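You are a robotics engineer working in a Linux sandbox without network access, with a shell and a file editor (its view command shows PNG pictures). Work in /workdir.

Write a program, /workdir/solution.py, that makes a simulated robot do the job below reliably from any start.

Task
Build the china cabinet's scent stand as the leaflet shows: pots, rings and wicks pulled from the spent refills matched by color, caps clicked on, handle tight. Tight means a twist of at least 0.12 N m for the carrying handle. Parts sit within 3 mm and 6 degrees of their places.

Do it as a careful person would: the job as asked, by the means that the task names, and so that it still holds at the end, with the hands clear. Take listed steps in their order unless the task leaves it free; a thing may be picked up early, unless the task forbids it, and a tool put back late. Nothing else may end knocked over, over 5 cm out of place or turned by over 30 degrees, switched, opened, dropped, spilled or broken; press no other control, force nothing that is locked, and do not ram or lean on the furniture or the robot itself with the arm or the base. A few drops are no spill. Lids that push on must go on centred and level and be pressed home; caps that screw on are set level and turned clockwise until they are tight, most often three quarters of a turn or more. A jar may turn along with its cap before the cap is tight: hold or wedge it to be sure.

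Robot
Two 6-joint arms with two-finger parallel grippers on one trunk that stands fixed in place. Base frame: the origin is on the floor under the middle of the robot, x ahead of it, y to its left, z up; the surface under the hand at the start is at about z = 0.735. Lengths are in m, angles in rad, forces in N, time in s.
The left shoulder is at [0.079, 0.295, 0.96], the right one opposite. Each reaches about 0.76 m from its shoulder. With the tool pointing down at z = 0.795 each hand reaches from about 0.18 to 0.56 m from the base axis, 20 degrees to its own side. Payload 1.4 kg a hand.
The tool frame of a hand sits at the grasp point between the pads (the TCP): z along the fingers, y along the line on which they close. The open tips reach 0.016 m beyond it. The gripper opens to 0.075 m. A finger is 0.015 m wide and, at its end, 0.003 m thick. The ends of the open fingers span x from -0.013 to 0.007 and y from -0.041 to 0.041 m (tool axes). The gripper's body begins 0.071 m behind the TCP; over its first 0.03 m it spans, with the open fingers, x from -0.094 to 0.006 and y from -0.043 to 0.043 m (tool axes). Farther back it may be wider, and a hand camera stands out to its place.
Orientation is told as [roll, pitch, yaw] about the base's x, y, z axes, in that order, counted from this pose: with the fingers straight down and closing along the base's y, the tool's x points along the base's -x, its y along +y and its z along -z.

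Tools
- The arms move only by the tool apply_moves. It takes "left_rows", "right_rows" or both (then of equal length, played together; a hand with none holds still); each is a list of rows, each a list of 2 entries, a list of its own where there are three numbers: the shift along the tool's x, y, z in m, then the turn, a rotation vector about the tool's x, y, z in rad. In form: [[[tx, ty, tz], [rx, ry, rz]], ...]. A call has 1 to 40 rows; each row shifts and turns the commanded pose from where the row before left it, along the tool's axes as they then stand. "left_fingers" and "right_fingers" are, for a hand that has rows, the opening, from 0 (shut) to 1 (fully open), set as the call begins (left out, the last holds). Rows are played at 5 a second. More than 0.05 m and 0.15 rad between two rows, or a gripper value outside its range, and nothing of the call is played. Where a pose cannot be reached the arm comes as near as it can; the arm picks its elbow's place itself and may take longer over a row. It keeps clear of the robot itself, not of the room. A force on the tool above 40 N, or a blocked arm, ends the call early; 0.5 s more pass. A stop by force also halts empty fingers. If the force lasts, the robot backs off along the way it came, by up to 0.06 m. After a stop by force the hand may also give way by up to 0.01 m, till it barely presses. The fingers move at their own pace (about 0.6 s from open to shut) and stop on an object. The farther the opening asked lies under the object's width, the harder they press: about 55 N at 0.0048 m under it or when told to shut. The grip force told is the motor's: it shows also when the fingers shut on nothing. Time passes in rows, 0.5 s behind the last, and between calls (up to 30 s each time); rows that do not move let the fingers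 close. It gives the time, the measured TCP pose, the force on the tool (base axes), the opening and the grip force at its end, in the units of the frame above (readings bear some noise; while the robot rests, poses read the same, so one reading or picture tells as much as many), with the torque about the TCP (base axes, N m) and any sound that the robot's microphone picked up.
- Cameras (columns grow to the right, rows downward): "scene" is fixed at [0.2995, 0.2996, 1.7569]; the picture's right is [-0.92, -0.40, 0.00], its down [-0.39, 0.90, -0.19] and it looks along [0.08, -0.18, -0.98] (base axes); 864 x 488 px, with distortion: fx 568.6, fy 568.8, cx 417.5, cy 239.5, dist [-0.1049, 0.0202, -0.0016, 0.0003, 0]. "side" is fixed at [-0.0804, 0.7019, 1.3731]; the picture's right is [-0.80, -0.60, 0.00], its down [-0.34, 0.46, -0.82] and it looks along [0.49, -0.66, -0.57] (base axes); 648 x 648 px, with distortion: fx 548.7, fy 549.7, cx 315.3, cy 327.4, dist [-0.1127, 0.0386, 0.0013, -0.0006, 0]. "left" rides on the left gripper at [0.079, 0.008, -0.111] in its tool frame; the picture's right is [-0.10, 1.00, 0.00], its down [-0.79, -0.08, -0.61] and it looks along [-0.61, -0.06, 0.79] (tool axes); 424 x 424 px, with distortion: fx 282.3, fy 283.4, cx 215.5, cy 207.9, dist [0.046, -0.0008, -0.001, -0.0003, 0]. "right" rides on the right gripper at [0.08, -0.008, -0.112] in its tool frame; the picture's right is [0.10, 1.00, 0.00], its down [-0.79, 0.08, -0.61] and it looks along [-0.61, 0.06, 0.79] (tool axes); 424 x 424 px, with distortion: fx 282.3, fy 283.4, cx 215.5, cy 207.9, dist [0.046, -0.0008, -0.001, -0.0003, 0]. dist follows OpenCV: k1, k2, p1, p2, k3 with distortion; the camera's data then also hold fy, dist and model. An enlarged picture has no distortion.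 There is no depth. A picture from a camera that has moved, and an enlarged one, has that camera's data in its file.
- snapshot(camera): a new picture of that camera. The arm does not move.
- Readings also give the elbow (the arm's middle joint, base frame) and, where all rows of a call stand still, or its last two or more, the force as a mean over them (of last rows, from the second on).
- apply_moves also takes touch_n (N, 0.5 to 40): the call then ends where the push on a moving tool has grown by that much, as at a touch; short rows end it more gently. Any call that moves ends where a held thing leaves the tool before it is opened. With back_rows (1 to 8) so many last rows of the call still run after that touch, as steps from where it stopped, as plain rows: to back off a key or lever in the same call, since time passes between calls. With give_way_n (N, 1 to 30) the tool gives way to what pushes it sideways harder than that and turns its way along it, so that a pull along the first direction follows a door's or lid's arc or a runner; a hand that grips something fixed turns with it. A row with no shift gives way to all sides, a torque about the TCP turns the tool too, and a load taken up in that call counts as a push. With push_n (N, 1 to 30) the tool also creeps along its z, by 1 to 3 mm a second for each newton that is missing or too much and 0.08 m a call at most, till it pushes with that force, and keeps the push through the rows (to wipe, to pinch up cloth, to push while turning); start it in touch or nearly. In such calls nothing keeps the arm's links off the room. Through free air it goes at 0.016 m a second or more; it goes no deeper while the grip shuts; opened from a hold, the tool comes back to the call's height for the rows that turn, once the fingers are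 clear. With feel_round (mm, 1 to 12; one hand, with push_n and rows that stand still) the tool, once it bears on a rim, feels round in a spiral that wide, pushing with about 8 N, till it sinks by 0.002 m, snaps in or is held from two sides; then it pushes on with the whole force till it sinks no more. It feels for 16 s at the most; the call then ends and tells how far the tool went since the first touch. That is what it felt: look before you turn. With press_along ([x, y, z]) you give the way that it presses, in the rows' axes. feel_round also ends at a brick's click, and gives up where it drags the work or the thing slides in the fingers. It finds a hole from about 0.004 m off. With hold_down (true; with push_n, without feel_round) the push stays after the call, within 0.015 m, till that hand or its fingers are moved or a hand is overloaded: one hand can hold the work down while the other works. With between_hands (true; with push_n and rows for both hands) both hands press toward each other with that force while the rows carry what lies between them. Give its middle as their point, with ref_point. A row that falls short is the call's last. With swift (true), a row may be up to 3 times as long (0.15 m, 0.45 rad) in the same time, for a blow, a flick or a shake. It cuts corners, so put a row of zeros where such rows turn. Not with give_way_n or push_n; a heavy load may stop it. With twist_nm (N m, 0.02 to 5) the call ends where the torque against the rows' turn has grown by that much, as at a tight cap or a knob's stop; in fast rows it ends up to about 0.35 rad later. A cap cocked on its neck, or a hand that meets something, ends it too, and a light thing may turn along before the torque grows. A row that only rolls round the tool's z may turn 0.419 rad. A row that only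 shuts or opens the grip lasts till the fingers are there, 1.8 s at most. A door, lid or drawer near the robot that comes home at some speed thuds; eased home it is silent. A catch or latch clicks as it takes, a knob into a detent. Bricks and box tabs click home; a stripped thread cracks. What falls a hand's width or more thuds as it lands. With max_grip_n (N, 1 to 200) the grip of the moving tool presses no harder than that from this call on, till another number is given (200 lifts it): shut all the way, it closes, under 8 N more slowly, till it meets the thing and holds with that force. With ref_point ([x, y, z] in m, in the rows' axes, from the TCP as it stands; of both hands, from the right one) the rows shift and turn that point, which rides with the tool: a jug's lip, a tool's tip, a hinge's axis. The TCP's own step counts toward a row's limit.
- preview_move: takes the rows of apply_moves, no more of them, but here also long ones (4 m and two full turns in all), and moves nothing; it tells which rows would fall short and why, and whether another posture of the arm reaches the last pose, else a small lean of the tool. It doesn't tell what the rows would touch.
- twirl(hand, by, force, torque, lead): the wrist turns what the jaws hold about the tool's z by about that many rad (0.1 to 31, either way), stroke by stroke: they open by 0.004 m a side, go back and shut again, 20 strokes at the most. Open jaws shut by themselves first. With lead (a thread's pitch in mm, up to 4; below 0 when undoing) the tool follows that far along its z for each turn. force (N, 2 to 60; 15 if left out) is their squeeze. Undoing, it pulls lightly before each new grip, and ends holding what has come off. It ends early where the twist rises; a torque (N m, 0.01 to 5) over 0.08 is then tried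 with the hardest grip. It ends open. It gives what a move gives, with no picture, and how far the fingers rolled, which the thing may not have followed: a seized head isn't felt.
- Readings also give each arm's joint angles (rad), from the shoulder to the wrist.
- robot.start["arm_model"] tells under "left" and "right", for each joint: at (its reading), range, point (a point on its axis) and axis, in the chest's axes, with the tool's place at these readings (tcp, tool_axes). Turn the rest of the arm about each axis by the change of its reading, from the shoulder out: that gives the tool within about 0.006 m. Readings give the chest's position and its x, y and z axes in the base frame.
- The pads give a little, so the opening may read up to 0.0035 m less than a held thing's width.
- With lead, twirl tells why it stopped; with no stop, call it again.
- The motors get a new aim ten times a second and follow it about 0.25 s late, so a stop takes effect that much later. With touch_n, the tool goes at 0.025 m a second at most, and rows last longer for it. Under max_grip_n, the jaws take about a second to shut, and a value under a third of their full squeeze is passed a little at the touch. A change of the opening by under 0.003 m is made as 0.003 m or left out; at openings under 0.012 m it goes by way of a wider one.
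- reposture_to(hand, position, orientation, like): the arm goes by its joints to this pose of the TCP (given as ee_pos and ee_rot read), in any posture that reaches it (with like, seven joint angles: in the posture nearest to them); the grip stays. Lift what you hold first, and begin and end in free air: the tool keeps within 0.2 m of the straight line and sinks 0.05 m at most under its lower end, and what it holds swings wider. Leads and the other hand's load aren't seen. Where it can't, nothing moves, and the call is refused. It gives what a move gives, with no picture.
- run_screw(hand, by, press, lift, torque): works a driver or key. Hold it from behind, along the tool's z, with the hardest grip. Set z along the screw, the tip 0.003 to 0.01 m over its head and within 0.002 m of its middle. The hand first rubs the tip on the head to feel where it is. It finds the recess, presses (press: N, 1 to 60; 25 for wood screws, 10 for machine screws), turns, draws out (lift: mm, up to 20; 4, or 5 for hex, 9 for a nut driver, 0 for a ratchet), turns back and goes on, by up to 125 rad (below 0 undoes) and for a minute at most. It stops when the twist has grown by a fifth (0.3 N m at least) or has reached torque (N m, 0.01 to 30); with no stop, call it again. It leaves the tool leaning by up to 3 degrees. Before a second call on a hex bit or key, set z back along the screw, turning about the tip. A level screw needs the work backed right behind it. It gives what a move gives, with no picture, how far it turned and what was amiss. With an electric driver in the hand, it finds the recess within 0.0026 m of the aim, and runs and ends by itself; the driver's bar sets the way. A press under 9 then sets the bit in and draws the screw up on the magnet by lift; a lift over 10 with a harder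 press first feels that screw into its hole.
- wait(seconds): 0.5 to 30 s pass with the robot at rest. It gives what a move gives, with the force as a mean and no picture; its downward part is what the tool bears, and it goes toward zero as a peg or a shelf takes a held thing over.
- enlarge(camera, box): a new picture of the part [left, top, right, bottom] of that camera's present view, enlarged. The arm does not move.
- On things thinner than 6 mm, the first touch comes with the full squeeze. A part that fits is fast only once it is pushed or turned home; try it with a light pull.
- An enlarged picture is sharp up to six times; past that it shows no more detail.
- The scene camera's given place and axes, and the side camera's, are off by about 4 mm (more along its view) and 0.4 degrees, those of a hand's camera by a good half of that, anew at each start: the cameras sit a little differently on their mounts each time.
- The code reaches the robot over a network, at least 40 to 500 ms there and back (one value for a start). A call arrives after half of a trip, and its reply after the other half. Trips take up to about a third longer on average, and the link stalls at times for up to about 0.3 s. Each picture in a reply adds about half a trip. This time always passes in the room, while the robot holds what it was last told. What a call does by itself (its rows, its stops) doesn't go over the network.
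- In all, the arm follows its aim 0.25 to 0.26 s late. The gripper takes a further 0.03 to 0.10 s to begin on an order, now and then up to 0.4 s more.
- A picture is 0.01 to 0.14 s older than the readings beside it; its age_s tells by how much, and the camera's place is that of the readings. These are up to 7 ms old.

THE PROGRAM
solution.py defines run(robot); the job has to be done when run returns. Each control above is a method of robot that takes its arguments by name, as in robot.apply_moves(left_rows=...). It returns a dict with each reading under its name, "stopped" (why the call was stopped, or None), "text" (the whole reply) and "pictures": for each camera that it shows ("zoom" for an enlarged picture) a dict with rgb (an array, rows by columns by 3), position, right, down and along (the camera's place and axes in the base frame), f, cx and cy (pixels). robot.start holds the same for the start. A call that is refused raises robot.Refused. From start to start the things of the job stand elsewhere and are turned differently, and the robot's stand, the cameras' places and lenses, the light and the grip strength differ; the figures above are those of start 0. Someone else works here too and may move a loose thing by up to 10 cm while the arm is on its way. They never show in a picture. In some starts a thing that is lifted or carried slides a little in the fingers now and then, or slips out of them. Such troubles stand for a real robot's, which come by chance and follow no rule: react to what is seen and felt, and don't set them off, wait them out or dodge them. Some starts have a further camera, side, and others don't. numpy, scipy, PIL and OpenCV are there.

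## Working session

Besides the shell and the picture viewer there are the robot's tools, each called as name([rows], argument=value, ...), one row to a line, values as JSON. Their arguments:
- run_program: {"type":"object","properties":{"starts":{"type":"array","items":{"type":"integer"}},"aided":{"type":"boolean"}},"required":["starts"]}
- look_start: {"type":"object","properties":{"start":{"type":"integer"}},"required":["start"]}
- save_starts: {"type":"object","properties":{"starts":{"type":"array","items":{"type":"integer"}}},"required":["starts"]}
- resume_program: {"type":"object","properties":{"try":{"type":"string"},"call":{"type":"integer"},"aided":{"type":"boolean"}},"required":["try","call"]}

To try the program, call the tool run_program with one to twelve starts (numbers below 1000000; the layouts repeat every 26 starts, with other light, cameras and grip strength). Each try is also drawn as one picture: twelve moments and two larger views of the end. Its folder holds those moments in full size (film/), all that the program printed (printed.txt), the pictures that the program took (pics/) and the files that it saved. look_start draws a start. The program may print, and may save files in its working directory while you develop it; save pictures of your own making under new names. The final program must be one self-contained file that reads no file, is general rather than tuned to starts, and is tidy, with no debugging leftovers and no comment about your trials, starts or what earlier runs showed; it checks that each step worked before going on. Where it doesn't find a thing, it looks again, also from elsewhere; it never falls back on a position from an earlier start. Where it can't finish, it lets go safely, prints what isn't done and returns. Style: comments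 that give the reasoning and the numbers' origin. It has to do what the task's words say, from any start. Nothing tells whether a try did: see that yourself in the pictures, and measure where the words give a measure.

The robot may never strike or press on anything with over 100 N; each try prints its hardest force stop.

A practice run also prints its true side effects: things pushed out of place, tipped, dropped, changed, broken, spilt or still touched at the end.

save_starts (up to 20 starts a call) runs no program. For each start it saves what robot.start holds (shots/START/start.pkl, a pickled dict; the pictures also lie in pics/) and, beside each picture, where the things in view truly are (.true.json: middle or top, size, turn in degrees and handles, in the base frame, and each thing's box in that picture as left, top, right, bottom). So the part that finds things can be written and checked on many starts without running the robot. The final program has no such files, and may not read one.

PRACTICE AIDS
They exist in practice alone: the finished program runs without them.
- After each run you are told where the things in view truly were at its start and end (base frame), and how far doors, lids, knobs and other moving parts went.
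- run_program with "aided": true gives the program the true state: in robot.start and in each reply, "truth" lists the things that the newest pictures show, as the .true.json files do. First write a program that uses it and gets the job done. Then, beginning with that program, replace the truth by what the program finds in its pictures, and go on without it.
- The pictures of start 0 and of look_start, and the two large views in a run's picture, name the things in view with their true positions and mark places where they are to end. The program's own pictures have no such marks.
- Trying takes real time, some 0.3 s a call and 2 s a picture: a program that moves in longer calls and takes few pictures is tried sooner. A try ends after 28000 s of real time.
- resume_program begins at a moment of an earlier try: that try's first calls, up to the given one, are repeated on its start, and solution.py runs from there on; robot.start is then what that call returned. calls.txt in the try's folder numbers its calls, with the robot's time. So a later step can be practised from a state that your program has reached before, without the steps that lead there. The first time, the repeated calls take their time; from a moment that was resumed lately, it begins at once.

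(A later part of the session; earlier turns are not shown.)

```bash
cd /workdir && wc -l src/*.py dev/xb.py dev/mock.py && cat src/a_base.py
```

```text
  419 src/a_base.py
  187 src/b_models.py
  163 src/c_room.py
  219 src/d_arm.py
  233 src/e_sight.py
  634 src/f_job.py
   48 dev/xb.py
   64 dev/mock.py
 1967 total
import copy
from itertools import product

import cv2
import numpy as np
from scipy.optimize import linear_sum_assignment
from scipy.spatial import ConvexHull
from scipy.spatial.distance import cdist
from scipy.spatial.transform import Rotation

# ------------------------------------------------------------------ geometry

EYE = np.eye(3)
UP = EYE[2]
ZERO = np.zeros(3)
MM = 0.001
DEG = np.pi / 180
FINGERS_DOWN = np.diag([-1.0, 1.0, -1.0])


def turn(vector):
    return cv2.Rodrigues(np.asarray(vector, float))[0]


def turn_of(matrix):
    return Rotation.from_matrix(matrix).as_rotvec()


def norm(v):
    return np.linalg.norm(v, axis=-1)


def unit(v):
    v = np.asarray(v, float)
    return v / (norm(v)[..., None] + 1e-12)


def cross(a, b):
    a, b = np.asarray(a, float), np.asarray(b, float)
    return a.take((1, 2, 0), -1) * b.take((2, 0, 1), -1) - a.take((2, 0, 1), -1) * b.take((1, 2, 0), -1)


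def flat(v):
    return np.array([v[0], v[1], 0.0])


def heading(angle):
    return np.array([np.cos(angle), np.sin(angle), 0.0])


def angle_between(a, b):
    return np.arctan2(norm(cross(a, b)), np.dot(a, b))


def swing(a, b):
    """The shortest rotation that takes direction a to direction b."""
    axis = cross(a, b)
    if norm(axis) < 1e-9:
        axis = cross(a, EYE[np.argmin(np.abs(a))])
    return turn(unit(axis) * angle_between(a, b))


class Pose:
    def __init__(self, p=ZERO, R=EYE):
        self.p, self.R = np.array(p, float), np.array(R, float)

    def __matmul__(self, other):
        return Pose(self.p + self.R @ other.p, self.R @ other.R)

    def __call__(self, points):
        return self.p + np.asarray(points, float) @ self.R.T

    def __add__(self, shift):
        return Pose(self.p + shift, self.R)

    @property
    def z(self):
        return self.R[:, 2]

    def back(self, distance):
        return Pose(self.p - distance * self.z, self.R)

    def spun(self, angle):
        return Pose(self.p, self.R @ turn(UP * angle))

    def inv(self):
        return Pose(-self.p @ self.R, self.R.T)

    def moved(self, twist, pivot):
        """Turned about the pivot by twist[3:], then shifted by twist[:3]."""
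        Q = turn(twist[3:])
        return Pose(pivot + Q @ (self.p - pivot) + twist[:3], Q @ self.R)

    def since(self, other):
        """The twist about its own origin that takes `other` here."""
        return np.r_[self.p - other.p, turn_of(self.R @ other.R.T)]


def hand_down(yaw, lean=0.0):
    """Tool axes, fingers down; the camera is behind as seen along `yaw`, and a
    positive lean points the fingers forward (camera low, housing high)."""
    return turn(UP * yaw) @ turn([0, -lean, 0]) @ FINGERS_DOWN


# ---------------------------------------------------------------- kinematics
# Link lengths are read off robot.start["arm_model"]. Joint order here: heading,
# shoulder, elbow, wrist pitch, wrist swing, roll; signs are the same for both arms.

SHOULDER_OUT, UPPER_ARM, FOREARM = 0.020, 0.264, float(np.hypot(0.245, 0.060))
FOREARM_BEND = float(np.arctan2(0.060, 0.245))
WRIST, HAND, HAND_OFFSET = 0.074, 0.1664, 0.0439
# The joints' ranges, less a reserve; the elbow stays bent, as a straight arm is singular.
Q_LOW = np.array([-2.4, -1.2, 0.42, -1.47, -1.45, -2.0])
Q_HIGH = np.array([2.4, 2.0, 2.85, 1.47, 1.45, 2.0])
JOINT_SWEEP = np.array([0.5, 0.55, 0.4, 0.26, 0.18, 0.14])  # m that the hand may move per rad


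def forward(base, q):
    """Tool pose, and a point and the axis of each joint."""
    out, side = heading(q[0]), heading(q[0] + np.pi / 2)

    def along(angle):
        return out * np.sin(angle) + UP * np.cos(angle)

    pitch = q[1] + q[2] + q[3]
    shoulder = base + SHOULDER_OUT * out
    elbow = shoulder + UPPER_ARM * along(q[1])
    wrist = elbow + FOREARM * along(q[1] + q[2] - FOREARM_BEND)
    hub = wrist + WRIST * along(pitch)
    x0 = along(pitch + np.pi / 2)
    z = np.cos(q[4]) * along(pitch) - np.sin(q[4]) * side
    x = np.cos(q[5]) * x0 + np.sin(q[5]) * cross(z, x0)
    tool = Pose(hub + HAND * z + HAND_OFFSET * x, np.stack([x, cross(z, x), z], 1))
    return tool, np.array([base, shoulder, elbow, wrist, hub, hub]), np.array([UP, side, side, side, x0, z])


def inverse(base, tool):
    """Joint angles for a tool pose, whatever their ranges; None if it is too far."""
    x, z = tool.R[:, 0], tool.z
    hub = tool.p - HAND * z - HAND_OFFSET * x - base
    head = np.arctan2(hub[1], hub[0])
    out, side = heading(head), heading(head + np.pi / 2)
    pitch = np.arctan2(z @ out, z[2]) % (2 * np.pi)
    r, h = hub @ out - SHOULDER_OUT - WRIST * np.sin(pitch), hub[2] - WRIST * np.cos(pitch)
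    cosine = (r * r + h * h - UPPER_ARM ** 2 - FOREARM ** 2) / (2 * UPPER_ARM * FOREARM)
    if abs(cosine) > 1:
        return None
    bend = np.arccos(cosine)
    shoulder = np.arctan2(r, h) - np.arctan2(FOREARM * np.sin(bend), UPPER_ARM + FOREARM * cosine)
    x0 = out * np.cos(pitch) - UP * np.sin(pitch)
    return np.array([head, shoulder, bend + FOREARM_BEND, pitch - shoulder - bend - FOREARM_BEND,
                     -np.arcsin(np.clip(z @ side, -1, 1)), np.arctan2(x @ cross(z, x0), x @ x0)])


def jacobian(base, q):
    tool, points, axes = forward(base, q)
    return np.vstack([cross(axes, tool.p - points).T, axes.T])


def awkwardness(q):
    """A posture's cost: near the joints' ends, or with the wrist twisted."""
    slack = np.minimum(q - Q_LOW, Q_HIGH - q)
    return 10 * (np.maximum(0.35 - slack, 0) ** 2).sum() + 0.12 * q[4] ** 2 + 0.08 * q[5] ** 2


# ------------------------------------------------------------------ pictures


class View:
    """A picture with its camera."""

    def __init__(self, picture, pose=None):
        self.rgb = picture["rgb"]
        self.height, self.width = self.rgb.shape[:2]
        self.smooth = cv2.GaussianBlur(self.rgb.astype(np.float32), (0, 0), 0.7)
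        u, _, vt = np.linalg.svd(np.stack([picture[k] for k in ("right", "down", "along")], 1))
        self.pose = pose or Pose(picture["position"], u @ vt)
        self.f = np.array([picture["f"], picture.get("fy", picture["f"])])
        self.centre = np.array([picture["cx"], picture["cy"]])
        self.dist = np.array(picture.get("dist", np.zeros(5)), float)

    def placed(self, pose):
        other = copy.copy(self)
        other.pose = pose
        return other

    def depth(self, points):
        return (np.asarray(points) - self.pose.p) @ self.pose.z

    def pixel(self, points):
        local = (np.asarray(points) - self.pose.p) @ self.pose.R
        xy = local[..., :2] / np.maximum(local[..., 2:], 0.005)
        r2 = np.minimum((xy * xy).sum(-1, keepdims=True), 1.5)
        k1, k2, p1, p2 = self.dist[:4]
        skew = np.array([p2, p1])
        return self.centre + self.f * (xy * (1 + k1 * r2 + k2 * r2 * r2 + 2 * (xy @ skew)[..., None]) + r2 * skew)

    def inside(self, points, border=3):
        uv = self.pixel(points)
        limit = np.array([self.width, self.height]) - 1 - border
        return ((uv > border) & (uv < limit)).all(-1) & (self.depth(points) > 0.02)

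    def ray(self, uv):
        K = np.array([[self.f[0], 0, self.centre[0]], [0, self.f[1], self.centre[1]], [0, 0, 1]])
        xy = cv2.undistortPoints(np.asarray(uv, float).reshape(1, 1, 2), K, self.dist)[0, 0]
        return unit(self.pose.R @ np.r_[xy, 1])

    def on_plane(self, uv, z):
        d = self.ray(uv)
        return self.pose.p + d * (z - self.pose.p[2]) / d[2]

    def sample(self, uv, image=None):
        uv = uv.astype(np.float32)
        return cv2.remap(self.smooth if image is None else image, uv[..., 0], uv[..., 1],
                         cv2.INTER_LINEAR, borderMode=cv2.BORDER_REPLICATE)

    def outline(self, points):
        return cv2.convexHull(self.pixel(points).astype(np.float32))

    def box_round(self, points, least=72):
        """A square box for enlarge that holds the points, within the picture."""
        uv = self.pixel(np.reshape(points, (-1, 3)))
        size = int(np.clip(np.ptp(uv, axis=0).max() + 2, least, min(self.width, self.height)))
        corner = np.clip((uv.min(0) + uv.max(0) - size) / 2, 0, [self.width - size, self.height - size]).astype(int)
        return [int(v) for v in (*corner, *(corner + size))]


def within(outlines, uv):
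    """Whether a pixel is in one of the outlines, or less than 4 pixels from it."""
    return any(cv2.pointPolygonTest(outline, (float(uv[0]), float(uv[1])), True) > -4 for outline in outlines)


# --------------------------------------------------------------- edge fitting
# A model's edges are rows of 12: point, tangent, a direction across the edge, and
# the change of colour expected in that direction (zeros: any change).

BRIGHTER = np.ones(3) / 3
ANY = ZERO
# The four hues as the logarithm of red, green and blue over their mean, measured on the rings.
CHROMAS = {"red": (0.50, -0.21, -0.29), "yellow": (0.35, 0.20, -0.55), "green": (-0.16, 0.28, -0.12),
           "purple": (0.04, -0.24, 0.20)}
HUES = {name: unit(chroma) for name, chroma in CHROMAS.items()}


def edge_rows(points, tangents, across, change):
    return np.hstack([np.broadcast_to(a, np.shape(points)) for a in (points, tangents, across, change)])


def posed_edges(edges, pose):
    return np.hstack([pose(edges[:, :3]), edges[:, 3:6] @ pose.R.T, edges[:, 6:9] @ pose.R.T, edges[:, 9:]])


def spokes(n):
    a = np.linspace(0, 2 * np.pi, n, endpoint=False)
    return np.stack([np.cos(a), np.sin(a), 0 * a], 1)


def edge_normals(view, edges):
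    points = edges[:, :3]
    uv = view.pixel(points)
    normal = unit(view.pixel(points + 1e-4 * edges[:, 3:6]) - uv)[:, ::-1] * [1, -1]
    outward = ((view.pixel(points + 1e-4 * edges[:, 6:9]) - uv) * normal).sum(1)
    return uv, normal * np.where(outward < 0, -1, 1)[:, None]


def seek_edges(view, edges, reach):
    """How far along its normal each edge lies in the picture, and whether it was found."""
    uv, normal = edge_normals(view, edges)
    steps = np.arange(-reach - 1, reach + 1.01, 0.5)
    line = uv[:, None] + normal[:, None] * steps[None, :, None]
    along = (normal[:, ::-1] * [-1, 1])[:, None]
    profile = (view.sample(line - along) + view.sample(line) + view.sample(line + along)) / 3
    slope, steps, change = profile[:, 2:] - profile[:, :-2], steps[1:-1], edges[:, None, 9:]
    # Edges of any polarity are capped, so that a glint does not outbid a nearer, faint outline.
    strength = np.where(change.any(2), (slope * change).sum(2), norm(slope) / np.sqrt(3))
    peak = np.zeros(strength.shape, bool)
    peak[:, 1:-1] = (strength[:, 1:-1] >= strength[:, :-2]) & (strength[:, 1:-1] >= strength[:, 2:])
    merit = np.where(change.any(2), strength, np.sqrt(np.abs(strength))) * peak * np.exp(-0.5 * (steps / reach) ** 2)
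    k, i = np.clip(merit.argmax(1), 1, len(steps) - 2), np.arange(len(uv))
    a, b, c = strength[i, k - 1], strength[i, k], strength[i, k + 1]
    offset = steps[k] + 0.25 * np.clip((a - c) / np.minimum(a - 2 * b + c, -1e-6), -2, 2)
    return uv, normal, offset, peak[i, k] & (b > 2.0)  # 2 grey levels a pixel is above the grain


class Fit:
    """Fits a rigid model to one or more views.

    model(eye) gives the edges that face an eye (in the model's frame); shown(view, points)
    tells which points nothing else hides. `spread` is the prior's covariance for a twist
    about `pivot`; `reaches` are the search ranges in pixels.
    """

    def __init__(self, views, model, pose, spread, reaches, pivot=None, shown=None, start=None):
        views = views if isinstance(views, list) else [views]
        pivot = pose.p if pivot is None else pivot
        prior = np.linalg.inv(spread)
        twist = np.zeros(6) if start is None else np.array(start, float)
        self.information, self.hits, self.count = np.zeros((6, 6)), 0, 0
        for reach in reaches:
            now = pose.moved(twist, pivot)
            blocks = [self.linearise(v, model, now, pivot + twist[:3], reach, shown) for v in views]
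            J, miss = np.vstack([b[0] for b in blocks]), np.concatenate([b[1] for b in blocks])
            step = np.zeros(6)
            for scale in (reach, reach / 2, reach / 4, reach / 4):
                weight = 1 / (1 + ((miss - J @ step) / max(scale, 0.6)) ** 2) ** 2
                self.information = (J.T * weight) @ J
                step = np.linalg.solve(self.information + prior, (J.T * weight) @ miss - prior @ twist)
            twist = np.r_[twist[:3] + step[:3], turn_of(turn(step[3:]) @ turn(twist[3:]))]
            self.hits, self.count = int((np.abs(miss - J @ step) < 0.9).sum()), sum(b[2] for b in blocks)
        self.twist, self.pose = twist, pose.moved(twist, pivot)
        self.covariance = np.linalg.inv(self.information + prior)
        self.share = self.hits / max(self.count, 12)

    @staticmethod
    def linearise(view, model, pose, pivot, reach, shown):
        edges = posed_edges(model(pose.inv()(view.pose.p)), pose)
        edges = edges[view.inside(edges[:, :3])]
        if shown and len(edges):
            edges = edges[shown(view, edges[:, :3])]
        if not len(edges):
            return np.zeros((0, 6)), np.zeros(0), 0
        uv, normal, offset, found = seek_edges(view, edges, reach)
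        points = edges[:, :3]
        G = np.stack([((view.pixel(points + 1e-5 * e) - uv) * normal).sum(1) * 1e5 for e in EYE], 1)
        return np.hstack([G, cross(points - pivot, G)])[found], offset[found], len(edges)


def spreads(shift, rotation, axes=EYE):
    """The covariance of a twist with these deviations along and about the axes."""
    both = np.kron(np.eye(2), axes)
    return both * np.r_[np.broadcast_to(shift, 3), np.broadcast_to(rotation, 3)] ** 2 @ both.T


# ------------------------------------------------------------- coarse matching
# Before edges can be fitted, a model is slid over maps of clues. Each of its marks reads one map.

WAYS = 8  # the first maps hold edges, by their direction
WHITE, GLASS, BUSY, DARK, TINTED = range(WAYS, WAYS + 5)
TINT = {name: TINTED + 1 + i for i, name in enumerate(HUES)}


def ramp(x, low, high):
    return np.clip((x - low) / (high - low), 0, 1)


def blur(image, sigma):
    return cv2.GaussianBlur(image, (0, 0), sigma)


def lattice(*axes):
    return np.stack(np.meshgrid(*axes, indexing="ij"), -1).reshape(-1, len(axes))


def span(half, step):
    return np.arange(-round(half / step), round(half / step) + 1) * step


class Clues:
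    """Maps of a view, each from 0 to 1. Colours count against `grey`, the mat's, which takes
    out the light and the camera's cast. Marks may be `slack` pixels off."""

    def __init__(self, view, grey, slack):
        log = np.log((view.smooth + 6) / (grey + 6)).astype(np.float32)
        gx, gy = (cv2.Sobel(log, -1, *order, scale=1 / 8) for order in ((1, 0), (0, 1)))
        xx, xy, yy = (gx * gx).mean(2), (gx * gy).mean(2), (gy * gy).mean(2)
        disc = cv2.getStructuringElement(cv2.MORPH_ELLIPSE, (2 * slack + 1,) * 2)
        maps = []
        for angle in np.arange(WAYS, dtype=np.float32) * 2 * np.pi / WAYS:
            aligned = ((xx - yy) * np.cos(angle) + 2 * xy * np.sin(angle)) / (xx + yy + 1e-9)
            # The mat's own grain has slopes of about 0.015 a pixel.
            edge = ramp(aligned, 0.5, 0.9) * (xx + yy) / (xx + yy + 0.035 ** 2)
            maps.append(blur(cv2.dilate(edge, disc), 0.4 + slack / 2))
        light = log.mean(2)
        chroma = log - light[..., None]
        strength = norm(chroma) + 1e-6
        along = {name: chroma @ hue.astype(np.float32) for name, hue in HUES.items()}
        tints = [ramp(along[name] / norm(CHROMAS[name]), 0.25, 0.55) * ramp(along[name] / strength, 0.94, 0.975) for name in HUES]
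        olive = ramp(along["yellow"], 0.04, 0.1) * ramp(along["yellow"] / strength, 0.9, 0.95) * ramp(light, 0.25, 0.1)
        # Busy is where the picture changes in every direction, as it does not at a plain border.
        xx, xy, yy = (blur(m, 2.5 * slack) for m in (xx, xy, yy))
        busy = np.sqrt(np.maximum((xx + yy) / 2 - np.hypot((xx - yy) / 2, xy), 0))
        tinted = np.max(tints, 0)
        ground = cv2.medianBlur(np.clip(128 + 100 * light, 0, 255).astype(np.uint8), 91) / np.float32(100) - 1.28
        maps += [ramp(light, 0.1, 0.35) * ramp(strength, 0.2, 0.12), np.maximum(olive, tinted), ramp(busy, 0.015, 0.045),
                 ramp(ground - light, 0.03, 0.18), tinted, *tints]
        self.view, self.maps, self.chroma = view, np.array(maps, np.float32), chroma

    def read(self, points, layers, shifts):
        """What each mark reads at each shift; 0 outside the picture."""
        uv = self.view.pixel(points + shifts[:, None]).round().astype(int)
        within = np.clip(uv, 0, [self.view.width - 1, self.view.height - 1])
        return self.maps[layers, within[..., 1], within[..., 0]] * (uv == within).all(-1)

    def rate(self, marks, pose, shifts, shown=None):
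        """How well a model matches at each shift, from 0 to 1. marks(eye) gives groups of
        (weight, map, points) or (weight, None, edges); a weight below 0 asks for absence."""
        total, weights = np.zeros(len(shifts)), 1e-6
        for weight, layers, rows in marks(pose.inv()(self.view.pose.p)):
            if layers is None:
                rows = posed_edges(rows, pose)
                normal = edge_normals(self.view, rows)[1]
                points, layers = rows[:, :3], (np.arctan2(normal[:, 1], normal[:, 0]) * WAYS / np.pi).round() % WAYS
            else:
                points = pose(rows)
            seen = self.view.inside(points + shifts.mean(0)) & (shown(self.view, points) if shown and len(points) else True)
            if seen.any():
                weight *= min(seen.sum() / 8, 1)  # a glimpse counts for less
                layers = np.broadcast_to(layers, seen.shape)[seen].astype(int)
                mean = self.read(points[seen], layers, shifts).mean(1)
                total += abs(weight) * np.log(0.2 + (mean if weight > 0 else 1 - mean))
                weights += abs(weight)
        # A geometric mean, so that one group that is quite missing tells against the match.
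        return (np.exp(total / weights) - 0.2) * (weights > 1e-3)

    def search(self, marks, poses, shifts, shown=None, handicap=0):
        """The best match among all these poses at all these shifts, as (score, pose)."""
        scores = np.array([self.rate(marks, pose, shifts, shown) for pose in poses])
        i, k = np.unravel_index((scores - handicap).argmax(), scores.shape)
        return scores[i, k], poses[i] + shifts[k]
```

```bash
cd /workdir && cat src/b_models.py src/c_room.py
```

```text
# --------------------------------------------------------------------- models
# Sizes were measured from enlarged pictures of the parts. Heights are in the base frame.

TABLE_Z, MAT_Z, PLATE_Z = 0.735, 0.743, 0.759
PLATE_HALF, RING_OUT, RING_TOP = 0.0745, 0.043, 0.0072
MAT_HALF = np.array([0.16, 0.40])
# The leaflet: origin mid-way along its lower edge, leaning back along x.
LEAFLET_HALF, LEAFLET_RISE = 0.2125, np.array([0.140, 0, 0.268])
LEAFLET_SKIN = np.array([share * LEAFLET_RISE + [0, y, 0] for share in np.linspace(0, 1, 31) ** 1.3
                         for y in np.linspace(-LEAFLET_HALF, LEAFLET_HALF, 43)])
RING_CORNERS = {"red": (-1, 1), "yellow": (1, 1), "green": (-1, -1), "purple": (1, -1)}


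def stand_edges(eye, corners=RING_CORNERS):
    """Rings (outer wall, chamfer, inner wall) and the plate's far edges; origin on the plate."""
    out, e = [], spokes(40)
    for colour, corner in corners.items():
        for radius, z, sign, low, high in ((0.0245, RING_TOP, -1, -99, -0.05), (0.0245, 0, -1, 0.05, 99),
                                           (0.0198, 0, 1, -99, -0.05), (0.0214, RING_TOP, 1, 1.0, 99),
                                           (0.0198, 0.0053, 1, 0.05, 0.7)):
            points = np.r_[corner, 0] * RING_OUT + radius * e + z * UP
            facing = ((eye - points) * e).sum(1) / max(eye[2] - z, 0.005)
            out.append(edge_rows(points, cross(UP, e), e, sign * HUES[colour])[(facing > low) & (facing < high)])
    for e in spokes(4):
        if eye @ e < PLATE_HALF:
            along = cross(UP, e)
            out.append(edge_rows(PLATE_HALF * e + np.linspace(-0.068, 0.068, 30)[:, None] * along, along, e, -BRIGHTER))
    return np.vstack(out)


def stand_marks(eye):
    return [(1, TINT[colour], np.r_[corner, 0] * RING_OUT + 0.0225 * spokes(8) + RING_TOP * UP)
            for colour, corner in RING_CORNERS.items()]


def border(*corners, spacing=0.012):
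    """Straight edges from corner to corner."""
    corners = np.array(corners, float)
    return np.vstack([edge_rows(np.linspace(a, b, int(norm(b - a) / spacing) + 2)[1:-1], unit(b - a), cross(b - a, UP), ANY)
                      for a, b in zip(corners, corners[1:])])


def mat_edges(eye):
    return border(*(np.r_[MAT_HALF * corner, 0] for corner in ((1, 1), (-1, 1), (-1, -1), (1, -1), (1, 1))), spacing=0.025)


def leaflet_edges(eye):
    """Its lower half; the top is often out of the picture."""
    end = LEAFLET_HALF * EYE[1]
    return border(end + LEAFLET_RISE / 2, end, -end, LEAFLET_RISE / 2 - end)


def leaflet_marks(eye):
    """A white sheet with drawings on it, and none in front of its lower edge."""
    face = np.array([share * LEAFLET_RISE + [0, y, 0] for share in (0.12, 0.22, 0.32) for y in span(0.18, 0.03)])
    front = lattice([-0.012, -0.03], span(0.2, 0.03), [0])
    return [(6, None, leaflet_edges(eye)), (1, WHITE, face), (3, BUSY, face), (-1, WHITE, front), (-2, BUSY, front)]


def finger_edges(eye):
    """Outline of the fully open fingers as the hand's camera sees it (tool frame, mm)."""
    inner = np.array([(-8.9, 37.6, 12), (-14.6, 37.3, 4), (-20.4, 37.3, -4), (-26.2, 37.45, -12)]) * MM
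    outer = np.array([(6, 40.55, 12), (6, 41.6, 6), (6, 42.65, 0), (6, 47.3, -18), (6, 49.85, -24),
                      (6, 52.35, -30), (6, 54.9, -36), (6, 57.4, -42)]) * MM
    tip = np.array([(5.5, y, 15.4) for y in (38.3, 38.5, 38.7)]) * MM
    out = []
    for side in (-1, 1):
        for points, across in ((inner, -side * EYE[1]), (outer, side * EYE[1]), (tip, UP)):
            points = points * [1, side, 1]
            out.append(edge_rows(points, unit(np.gradient(points, axis=0)), across, BRIGHTER))
    return np.vstack(out)


RIBS, HOOPS = "ribs", "hoops"  # zones with edges along the axis, and round it


class Solid:
    """A turned part, in mm: its profile as (radius, height) from its foot up; its visible circles
    as (radius, height, direction of the surface's normal in degrees above level); and what it
    looks like, as zones of (weight, map, from height, to height)."""

    def __init__(self, name, profile, circles=(), zones=()):
        self.name = name
        self.r, self.z = np.array(profile, float).T * MM
        self.circles = [(r * MM, z * MM, a * DEG) for r, z, a in circles]
        self.zones, self.height, self.radius = zones, self.z[-1], self.r.max()
        # Points on its skin, about 5 mm apart, and their normals.
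        knots = np.c_[np.r_[0, self.r, 0], np.r_[0, self.z, self.height]]
        length = np.r_[0, np.cumsum(norm(np.diff(knots, axis=0)))]
        skin, normals = [], []
        for at in (np.arange(int(length[-1] / 0.0045)) + 0.5) * length[-1] / int(length[-1] / 0.0045):
            i = np.searchsorted(length, at) - 1
            dr, dz = unit(knots[i + 1] - knots[i])
            r, z = knots[i] + (at - length[i]) * np.array([dr, dz])
            e = spokes(int(r * 1200) + 3)
            skin.append(r * e + z * UP)
            normals.append(dz * e - dr * UP)
        self.skin, self.normals = np.vstack(skin), np.vstack(normals)

    def distance(self, points):
        z = points[:, 2]
        return np.hypot(np.maximum(norm(points[:, :2]) - np.interp(z, self.z, self.r), 0), z - np.clip(z, 0, self.height))

    def holds(self, points, margin=0.0):
        z = points[..., 2]
        return ((norm(points[..., :2]) < np.interp(z, self.z, self.r) + margin)
                & (z > self.z[0] - margin) & (z < self.height + margin))

    def hides(self, eye, points, margin=0.0, gap=0.0):
        """Which points the part hides from the eye (all in its own frame)."""
        ray = eye - points
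        length, middle = norm(ray), UP * (self.z[0] + self.height) / 2
        nearest = ((middle - points) * ray).sum(1) / length
        size = np.hypot(self.radius, self.height - middle[2]) + margin
        ahead = np.clip(nearest[:, None] + size * np.linspace(-1, 1, 48), gap, length[:, None])
        return self.holds(points[:, None] + unit(ray)[:, None] * ahead[..., None], margin).any(1)

    def outline(self, eye, spacing=2 * MM):
        """The two grazing lines of each conical stretch."""
        out, far, toward = [], max(norm(eye[:2]), 1e-6), np.arctan2(eye[1], eye[0])
        for r0, z0, r1, z1 in zip(self.r, self.z, self.r[1:], self.z[1:]):
            length = np.hypot(r1 - r0, z1 - z0)
            slope = (r1 - r0) / max(z1 - z0, 1e-6)
            cosine = (r0 + slope * (eye[2] - z0)) / far
            if abs(cosine) < 1 and length > 0.6 * spacing:
                n = int(round(length / spacing))
                share = (np.arange(n)[:, None] + 0.5) / n
                for e in (heading(toward + np.arccos(cosine)), heading(toward - np.arccos(cosine))):
                    a, b = r0 * e + z0 * UP, r1 * e + z1 * UP
                    out.append(edge_rows(a + share * (b - a), unit(b - a), e - slope * UP, ANY))
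        return out

    def edges(self, eye):
        out = self.outline(eye)
        for r, z, tilt in self.circles:
            e = spokes(max(12, int(r * 2500)))
            points = r * e + z * UP
            facing = (unit(eye - points) * (e * np.cos(tilt) + UP * np.sin(tilt))).sum(1) > 0.1
            out.append(edge_rows(points, cross(UP, e), e, ANY)[facing])
        edges = np.vstack(out + [np.zeros((0, 12))])
        return edges[~self.hides(eye, edges[:, :3], -0.25 * MM, 1.5 * MM)]

    def coloured(self, eye):
        """What shows of the zone that has the part's hue, be it only a sliver."""
        heights = [zone[2:] for zone in self.zones if zone[1] == TINTED] + [(0, 0)]
        skin = self.skin[(self.skin[:, 2] > heights[0][0] * MM) & (self.skin[:, 2] < heights[0][1] * MM)]
        return skin[~self.hides(eye, skin, -0.25 * MM, 1.5 * MM)]

    def marks(self, eye):
        facing = (unit(eye - self.skin) * self.normals).sum(1) > 0.3
        facing[facing] = ~self.hides(eye, self.skin[facing], -0.25 * MM, 1.5 * MM)
        around = unit(cross(UP, self.skin))
        groups = [(3, None, self.edges(eye))]
        for weight, layer, low, high, *beside in self.zones:
            zone = (self.skin[:, 2] >= low * MM) & (self.skin[:, 2] <= high * MM)
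            if beside:
                halo = (self.skin + beside[0] * MM * self.normals)[zone][::3]
                groups.append((weight, layer, halo[~self.hides(eye, 2 * halo - eye, 0.7 * beside[0] * MM)]))
                continue
            zone &= facing
            points, rising = self.skin[zone], cross(self.normals[zone], around[zone])
            if layer in (RIBS, HOOPS):
                lines = (rising, around[zone]) if layer == RIBS else (around[zone], rising)
                layer, points = None, edge_rows(points, *lines, ANY)
            groups.append((weight, layer, points))
        return groups

    def close_marks(self, eye):
        """From close by, against any background, only edges and hue can be trusted."""
        return [group for group in self.marks(eye) if group[1] in (None, TINTED)]


POT = Solid("pot", [(19, 0), (19, 8), (20.2, 12), (21.3, 17), (21.6, 27), (21.4, 36), (20.5, 42.2), (17.1, 51.3),
             (12.45, 51.31), (12.45, 60.3)],
            [(19, 0, 0), (19, 8.1, 0), (20.5, 42.2, 0), (17.1, 51.3, 60), (12.45, 51.3, 40), (12.45, 60.3, 90),
             (7.5, 60.3, 90)], [(1, TINTED, 9, 41), (2, WHITE, 43, 61), (-1, BUSY, 43, 52)])
FLASK = [(18.5, 0), (20.7, 3), (20.7, 30), (19.3, 36), (16, 41), (12, 45), (9.6, 49), (9.6, 61)]
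FLASK_ZONES = [(1, GLASS, 0, 45), (-1, WHITE, 0, 45), (1, WHITE, 60.9, 61.1)]
BOTTLE = Solid("empty refill", FLASK, [(9.6, 61, 90), (3.7, 61, 90)], FLASK_ZONES)
REFILL = Solid("refill", FLASK + [(3.5, 61.01), (3.5, 85)], [(9.6, 61, 90), (3.5, 85, 90)], FLASK_ZONES + [(2, TINTED, 63, 86)])
WICK = Solid("wick", [(3.5, 0), (3.5, 80)], [(3.5, 80, 90), (3.5, 0, 0)], [(2, TINTED, 57, 81), (1, WHITE, 0, 53)])
STUD = Solid("stud", [(11.5, 0), (11.5, 2), (2.5, 2.01), (2.5, 15)])
CAP = Solid("cap", [(16.5, 0), (16.5, 2), (15.7, 4), (15.7, 24), (14.8, 31), (12, 37), (7, 41), (1, 42)], [(16.5, 0, 0), (15.5, 0, -90)],
            [(3, BUSY, 0, 42), (1.5, WHITE, 0, 42), (2, RIBS, 11, 35), (-1, HOOPS, 3, 9), (1, HOOPS, 36, 41), (-2, BUSY, 0, 42, 8), (2, DARK, 0, 42, 5)])
HANDLE = Solid("handle", [(11, 0), (11, 2.5), (8.5, 8), (7, 13), (5.5, 25), (4.2, 45), (5, 60), (5.9, 86), (4, 92.5), (6.5, 98),
                (13, 104), (14.3, 108), (14.3, 120), (12, 125), (6.5, 129), (1, 130)], [(11, 0, 0)],
               [(3, BUSY, 112, 130), (4, WHITE, 112, 130), (1, RIBS, 118, 128), (-2, BUSY, 0, 130, 8), (-2, DARK, 100, 130, 5)])
# ------------------------------------------------------------------ clearances
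# The room is a cloud of surface points; a hand is a few convex pieces.

BEVELS = unit([d for d in np.ndindex(3, 3, 3) if d != (1, 1, 1)] - np.ones(3))


class Convex:
    def __init__(self, corners):
        self.corners = np.array(corners, float) * MM
        facets = np.unique(ConvexHull(self.corners).equations[:, :3].round(3), axis=0)
        self.normals = np.vstack([unit(facets), BEVELS])
        self.extent = (self.corners @ self.normals.T).max(0)
        # Points on its skin, about 1 cm apart, for when it is the obstacle.
        grid = np.stack(np.meshgrid(*[np.linspace(a, b, int((b - a) / 0.01) + 2) for a, b in
                                      zip(self.corners.min(0), self.corners.max(0))]), -1).reshape(-1, 3)
        self.skin = np.vstack([self.corners, grid[np.abs(self.distance(grid) + 0.002) < 0.005]])

    def distance(self, points):
        """Never more than the true distance; negative inside."""
        return (points @ self.normals.T - self.extent).max(-1)

    def hides(self, eye, points, margin):
        """Which lines from the eye to the points pass through it."""
        slope, room = (points - eye) @ self.normals.T + 1e-12, self.extent + margin - self.normals @ eye
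        cut = room / slope
        return np.where(slope < 0, cut, 0).max(1) < np.minimum(np.where(slope > 0, cut, 1).min(1), 1)


def block(xs, ys, zs):
    return [(x, y, z) for x in xs for y in ys for z in zs]


def drum(x, radius, zs):
    return [(x + radius * e[0], radius * e[1], z) for e in spokes(8) for z in zs]


# Tool frame, mm. A finger's y counts outward from its pad.
FINGER = [Convex(block((-6, 6.5), (0, 3.5), [16]) + block((-26, 6.5), (0, 8), [-12])),
          Convex(block((-26, 6.5), (0, 8), [-12]) + block((-50, 6.5), (0, 20), [-42])),
          Convex(block((-50, 6.5), (0, 20), [-42]) + block((-88, 6.5), (0, 27), (-58, -71)))]
HOUSING = [Convex(block((-94, 6.5), (-46, 46), (-68, -88))),
           Convex(drum(-44, 33, (-88, -198)) + block([-90], (-20, 20), (-88, -112))),
           Convex(block((-15, 80), (-12, 12), (-119, -132))),
           Convex(block((73, 101), (-20, 20), (-105, -136)))]


FINGER_CORNERS = np.unique(np.vstack([c.corners for c in FINGER]), axis=0)
HOUSING_CORNERS = np.vstack([c.corners for c in HOUSING])
LINK_RADIUS = 0.042
DECK = Convex(block((-150, 165), (-435, 435), (700, 828)))  # the robot's own, triangulated in two cameras


def whole_hand(finger, housing, opening):
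    finger = finger + [0, opening / 2, 0]
    return np.vstack([finger, finger * [1, -1, 1], housing])


def link_points(base, q):
    """Points along the upper arm, the forearm, the wrist and the wrist's motor."""
    _, points, axes = forward(base, q)
    knots = np.vstack([points[1:5], points[4] - 0.065 * axes[4]])
    return np.vstack([np.linspace(a, b, n) for a, b, n in zip(knots, knots[1:], (8, 8, 3, 3))])


class Thing:
    """A part; its frame has its origin at the foot and z along its axis."""

    def __init__(self, solid, pose, colour=None):
        self.solid, self.pose, self.colour = solid, pose, colour
        self.home = None  # where a refill has to stand again

    def __str__(self):
        return f"{self.colour or ''} {self.solid.name}".strip()

    @property
    def middle(self):
        return self.pose(UP * self.solid.height / 2)

    @property
    def upright(self):
        return self.pose.z[2] > 0.9


class Room:
    def __init__(self):
        self.stand = self.mat = self.leaflet = None
        self.loose, self.built = [], []  # things on the table, and on the stand
        # Things whose place is not known; at first, all that the leaflet lists.
        self.missing = [Thing(solid, None, colour) for solid in (POT, REFILL) for colour in HUES]
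        self.missing += [Thing(solid, None) for solid in (CAP, CAP, CAP, CAP, HANDLE)]

    @property
    def things(self):
        return self.loose + self.built

    def placed(self, solid, colour=None):
        return next((t for t in self.built if t.solid is solid and t.colour == colour), None)

    def ring(self, colour):
        return self.stand @ Pose(np.r_[RING_CORNERS[colour], 0] * RING_OUT)

    def ground(self, points, margin=0.0):
        """Height of the table, the mat or the rings under the points."""
        def over(pose, half):
            return (np.abs(pose.inv()(points)[..., :2]) < half + margin).all(-1)

        return np.where(over(self.stand, PLATE_HALF), PLATE_Z + RING_TOP,
                        np.where(over(self.mat, MAT_HALF), MAT_Z, TABLE_Z))


class Space:
    """What one arm has to keep clear of."""

    FAR = 0.03  # gaps are not told apart beyond this

    def __init__(self, room, arm, without=(), other=True):
        self.room, self.arm = room, arm
        cloud = [t.pose(t.solid.skin) for t in room.things if t not in without]
        cloud += [room.stand(STUD.skin)] + ([room.leaflet(LEAFLET_SKIN)] if room.leaflet else [])
        self.cloud = np.vstack(cloud + ([arm.other.skin()] if other else []))

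    def gap(self, q, tool, opening, load=None):
        """The least distance from the arm, and from a load (solid, pose in the tool), to anything."""
        local = tool.inv()(self.cloud)
        near = local[(np.abs(local - [0, 0, -0.09]) < [0.135, opening / 2 + 0.075, 0.135]).all(1)]
        folded = np.c_[near[:, 0], np.abs(near[:, 1]) - opening / 2, near[:, 2]]
        corners = tool(whole_hand(FINGER_CORNERS, HOUSING_CORNERS, opening))
        links = link_points(self.arm.base, q)[5:]
        high = self.cloud[self.cloud[:, 2] > links[:, 2].min() - LINK_RADIUS - self.FAR]
        gaps = [c.distance(folded) for c in FINGER] + [c.distance(near) for c in HOUSING]
        gaps += [corners[:, 2] - self.room.ground(corners, 0.005), DECK.distance(corners),
                 cdist(links, high) - LINK_RADIUS, links[:, 2] - PLATE_Z - LINK_RADIUS]
        if load:
            solid, held = load
            skin = (tool @ held)(solid.skin[::3])
            gaps += [solid.distance(held.inv()(local)), skin[:, 2] - self.room.ground(skin, 0.005), DECK.distance(skin)]
        return min(g.min(initial=self.FAR) for g in gaps)

    def route(self, start, goal, opening, load):
        """A clear way between two postures, as joint angles close together: the straight one,
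        else one that swings up or in at either end. None if there is none."""
        def gap(q):
            return self.gap(q, self.arm.true_at(q), opening, load)

        ends = [min(gap(q) - MM, 0.02) for q in (start, goal)]
        chance = np.random.default_rng(0)
        for trial in range(150):
            size = min(0.12 * trial, 0.45)
            detour = size * (np.array([0, -0.9, 0.3, 0.2, 0, 0])
                             + chance.normal(size=(2, 6)) * min(trial / 12, 1) * [0.5, 0.5, 0.8, 0.8, 0.4, 0.4])
            knots = np.clip([start, start + detour[0], goal + detour[1], goal], Q_LOW, Q_HIGH)
            knots[0] = start
            for _ in range(2):  # cut the corners, as the arm will
                inner = np.stack([0.8 * knots[:-1] + 0.2 * knots[1:], 0.2 * knots[:-1] + 0.8 * knots[1:]], 1)
                knots = np.vstack([start, inner.reshape(-1, 6), goal])
            travelled = np.r_[0, np.cumsum(np.abs(np.diff(knots, axis=0)) @ JOINT_SWEEP + 1e-9)]
            at = np.linspace(0, travelled[-1], int(travelled[-1] / 0.02) + 2)
            way = np.stack([np.interp(at, travelled, column) for column in knots.T], 1)
            # The gap asked for grows from what the ends have to 2 cm.
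            wanted = np.minimum(np.minimum(ends[0] + 0.12 * at, ends[1] + 0.12 * at[::-1]), 0.02 if trial < 80 else 0.01)
            if all(gap(way[i]) >= wanted[i] for i in chance.permutation(len(way))):
                return way
        return None
```

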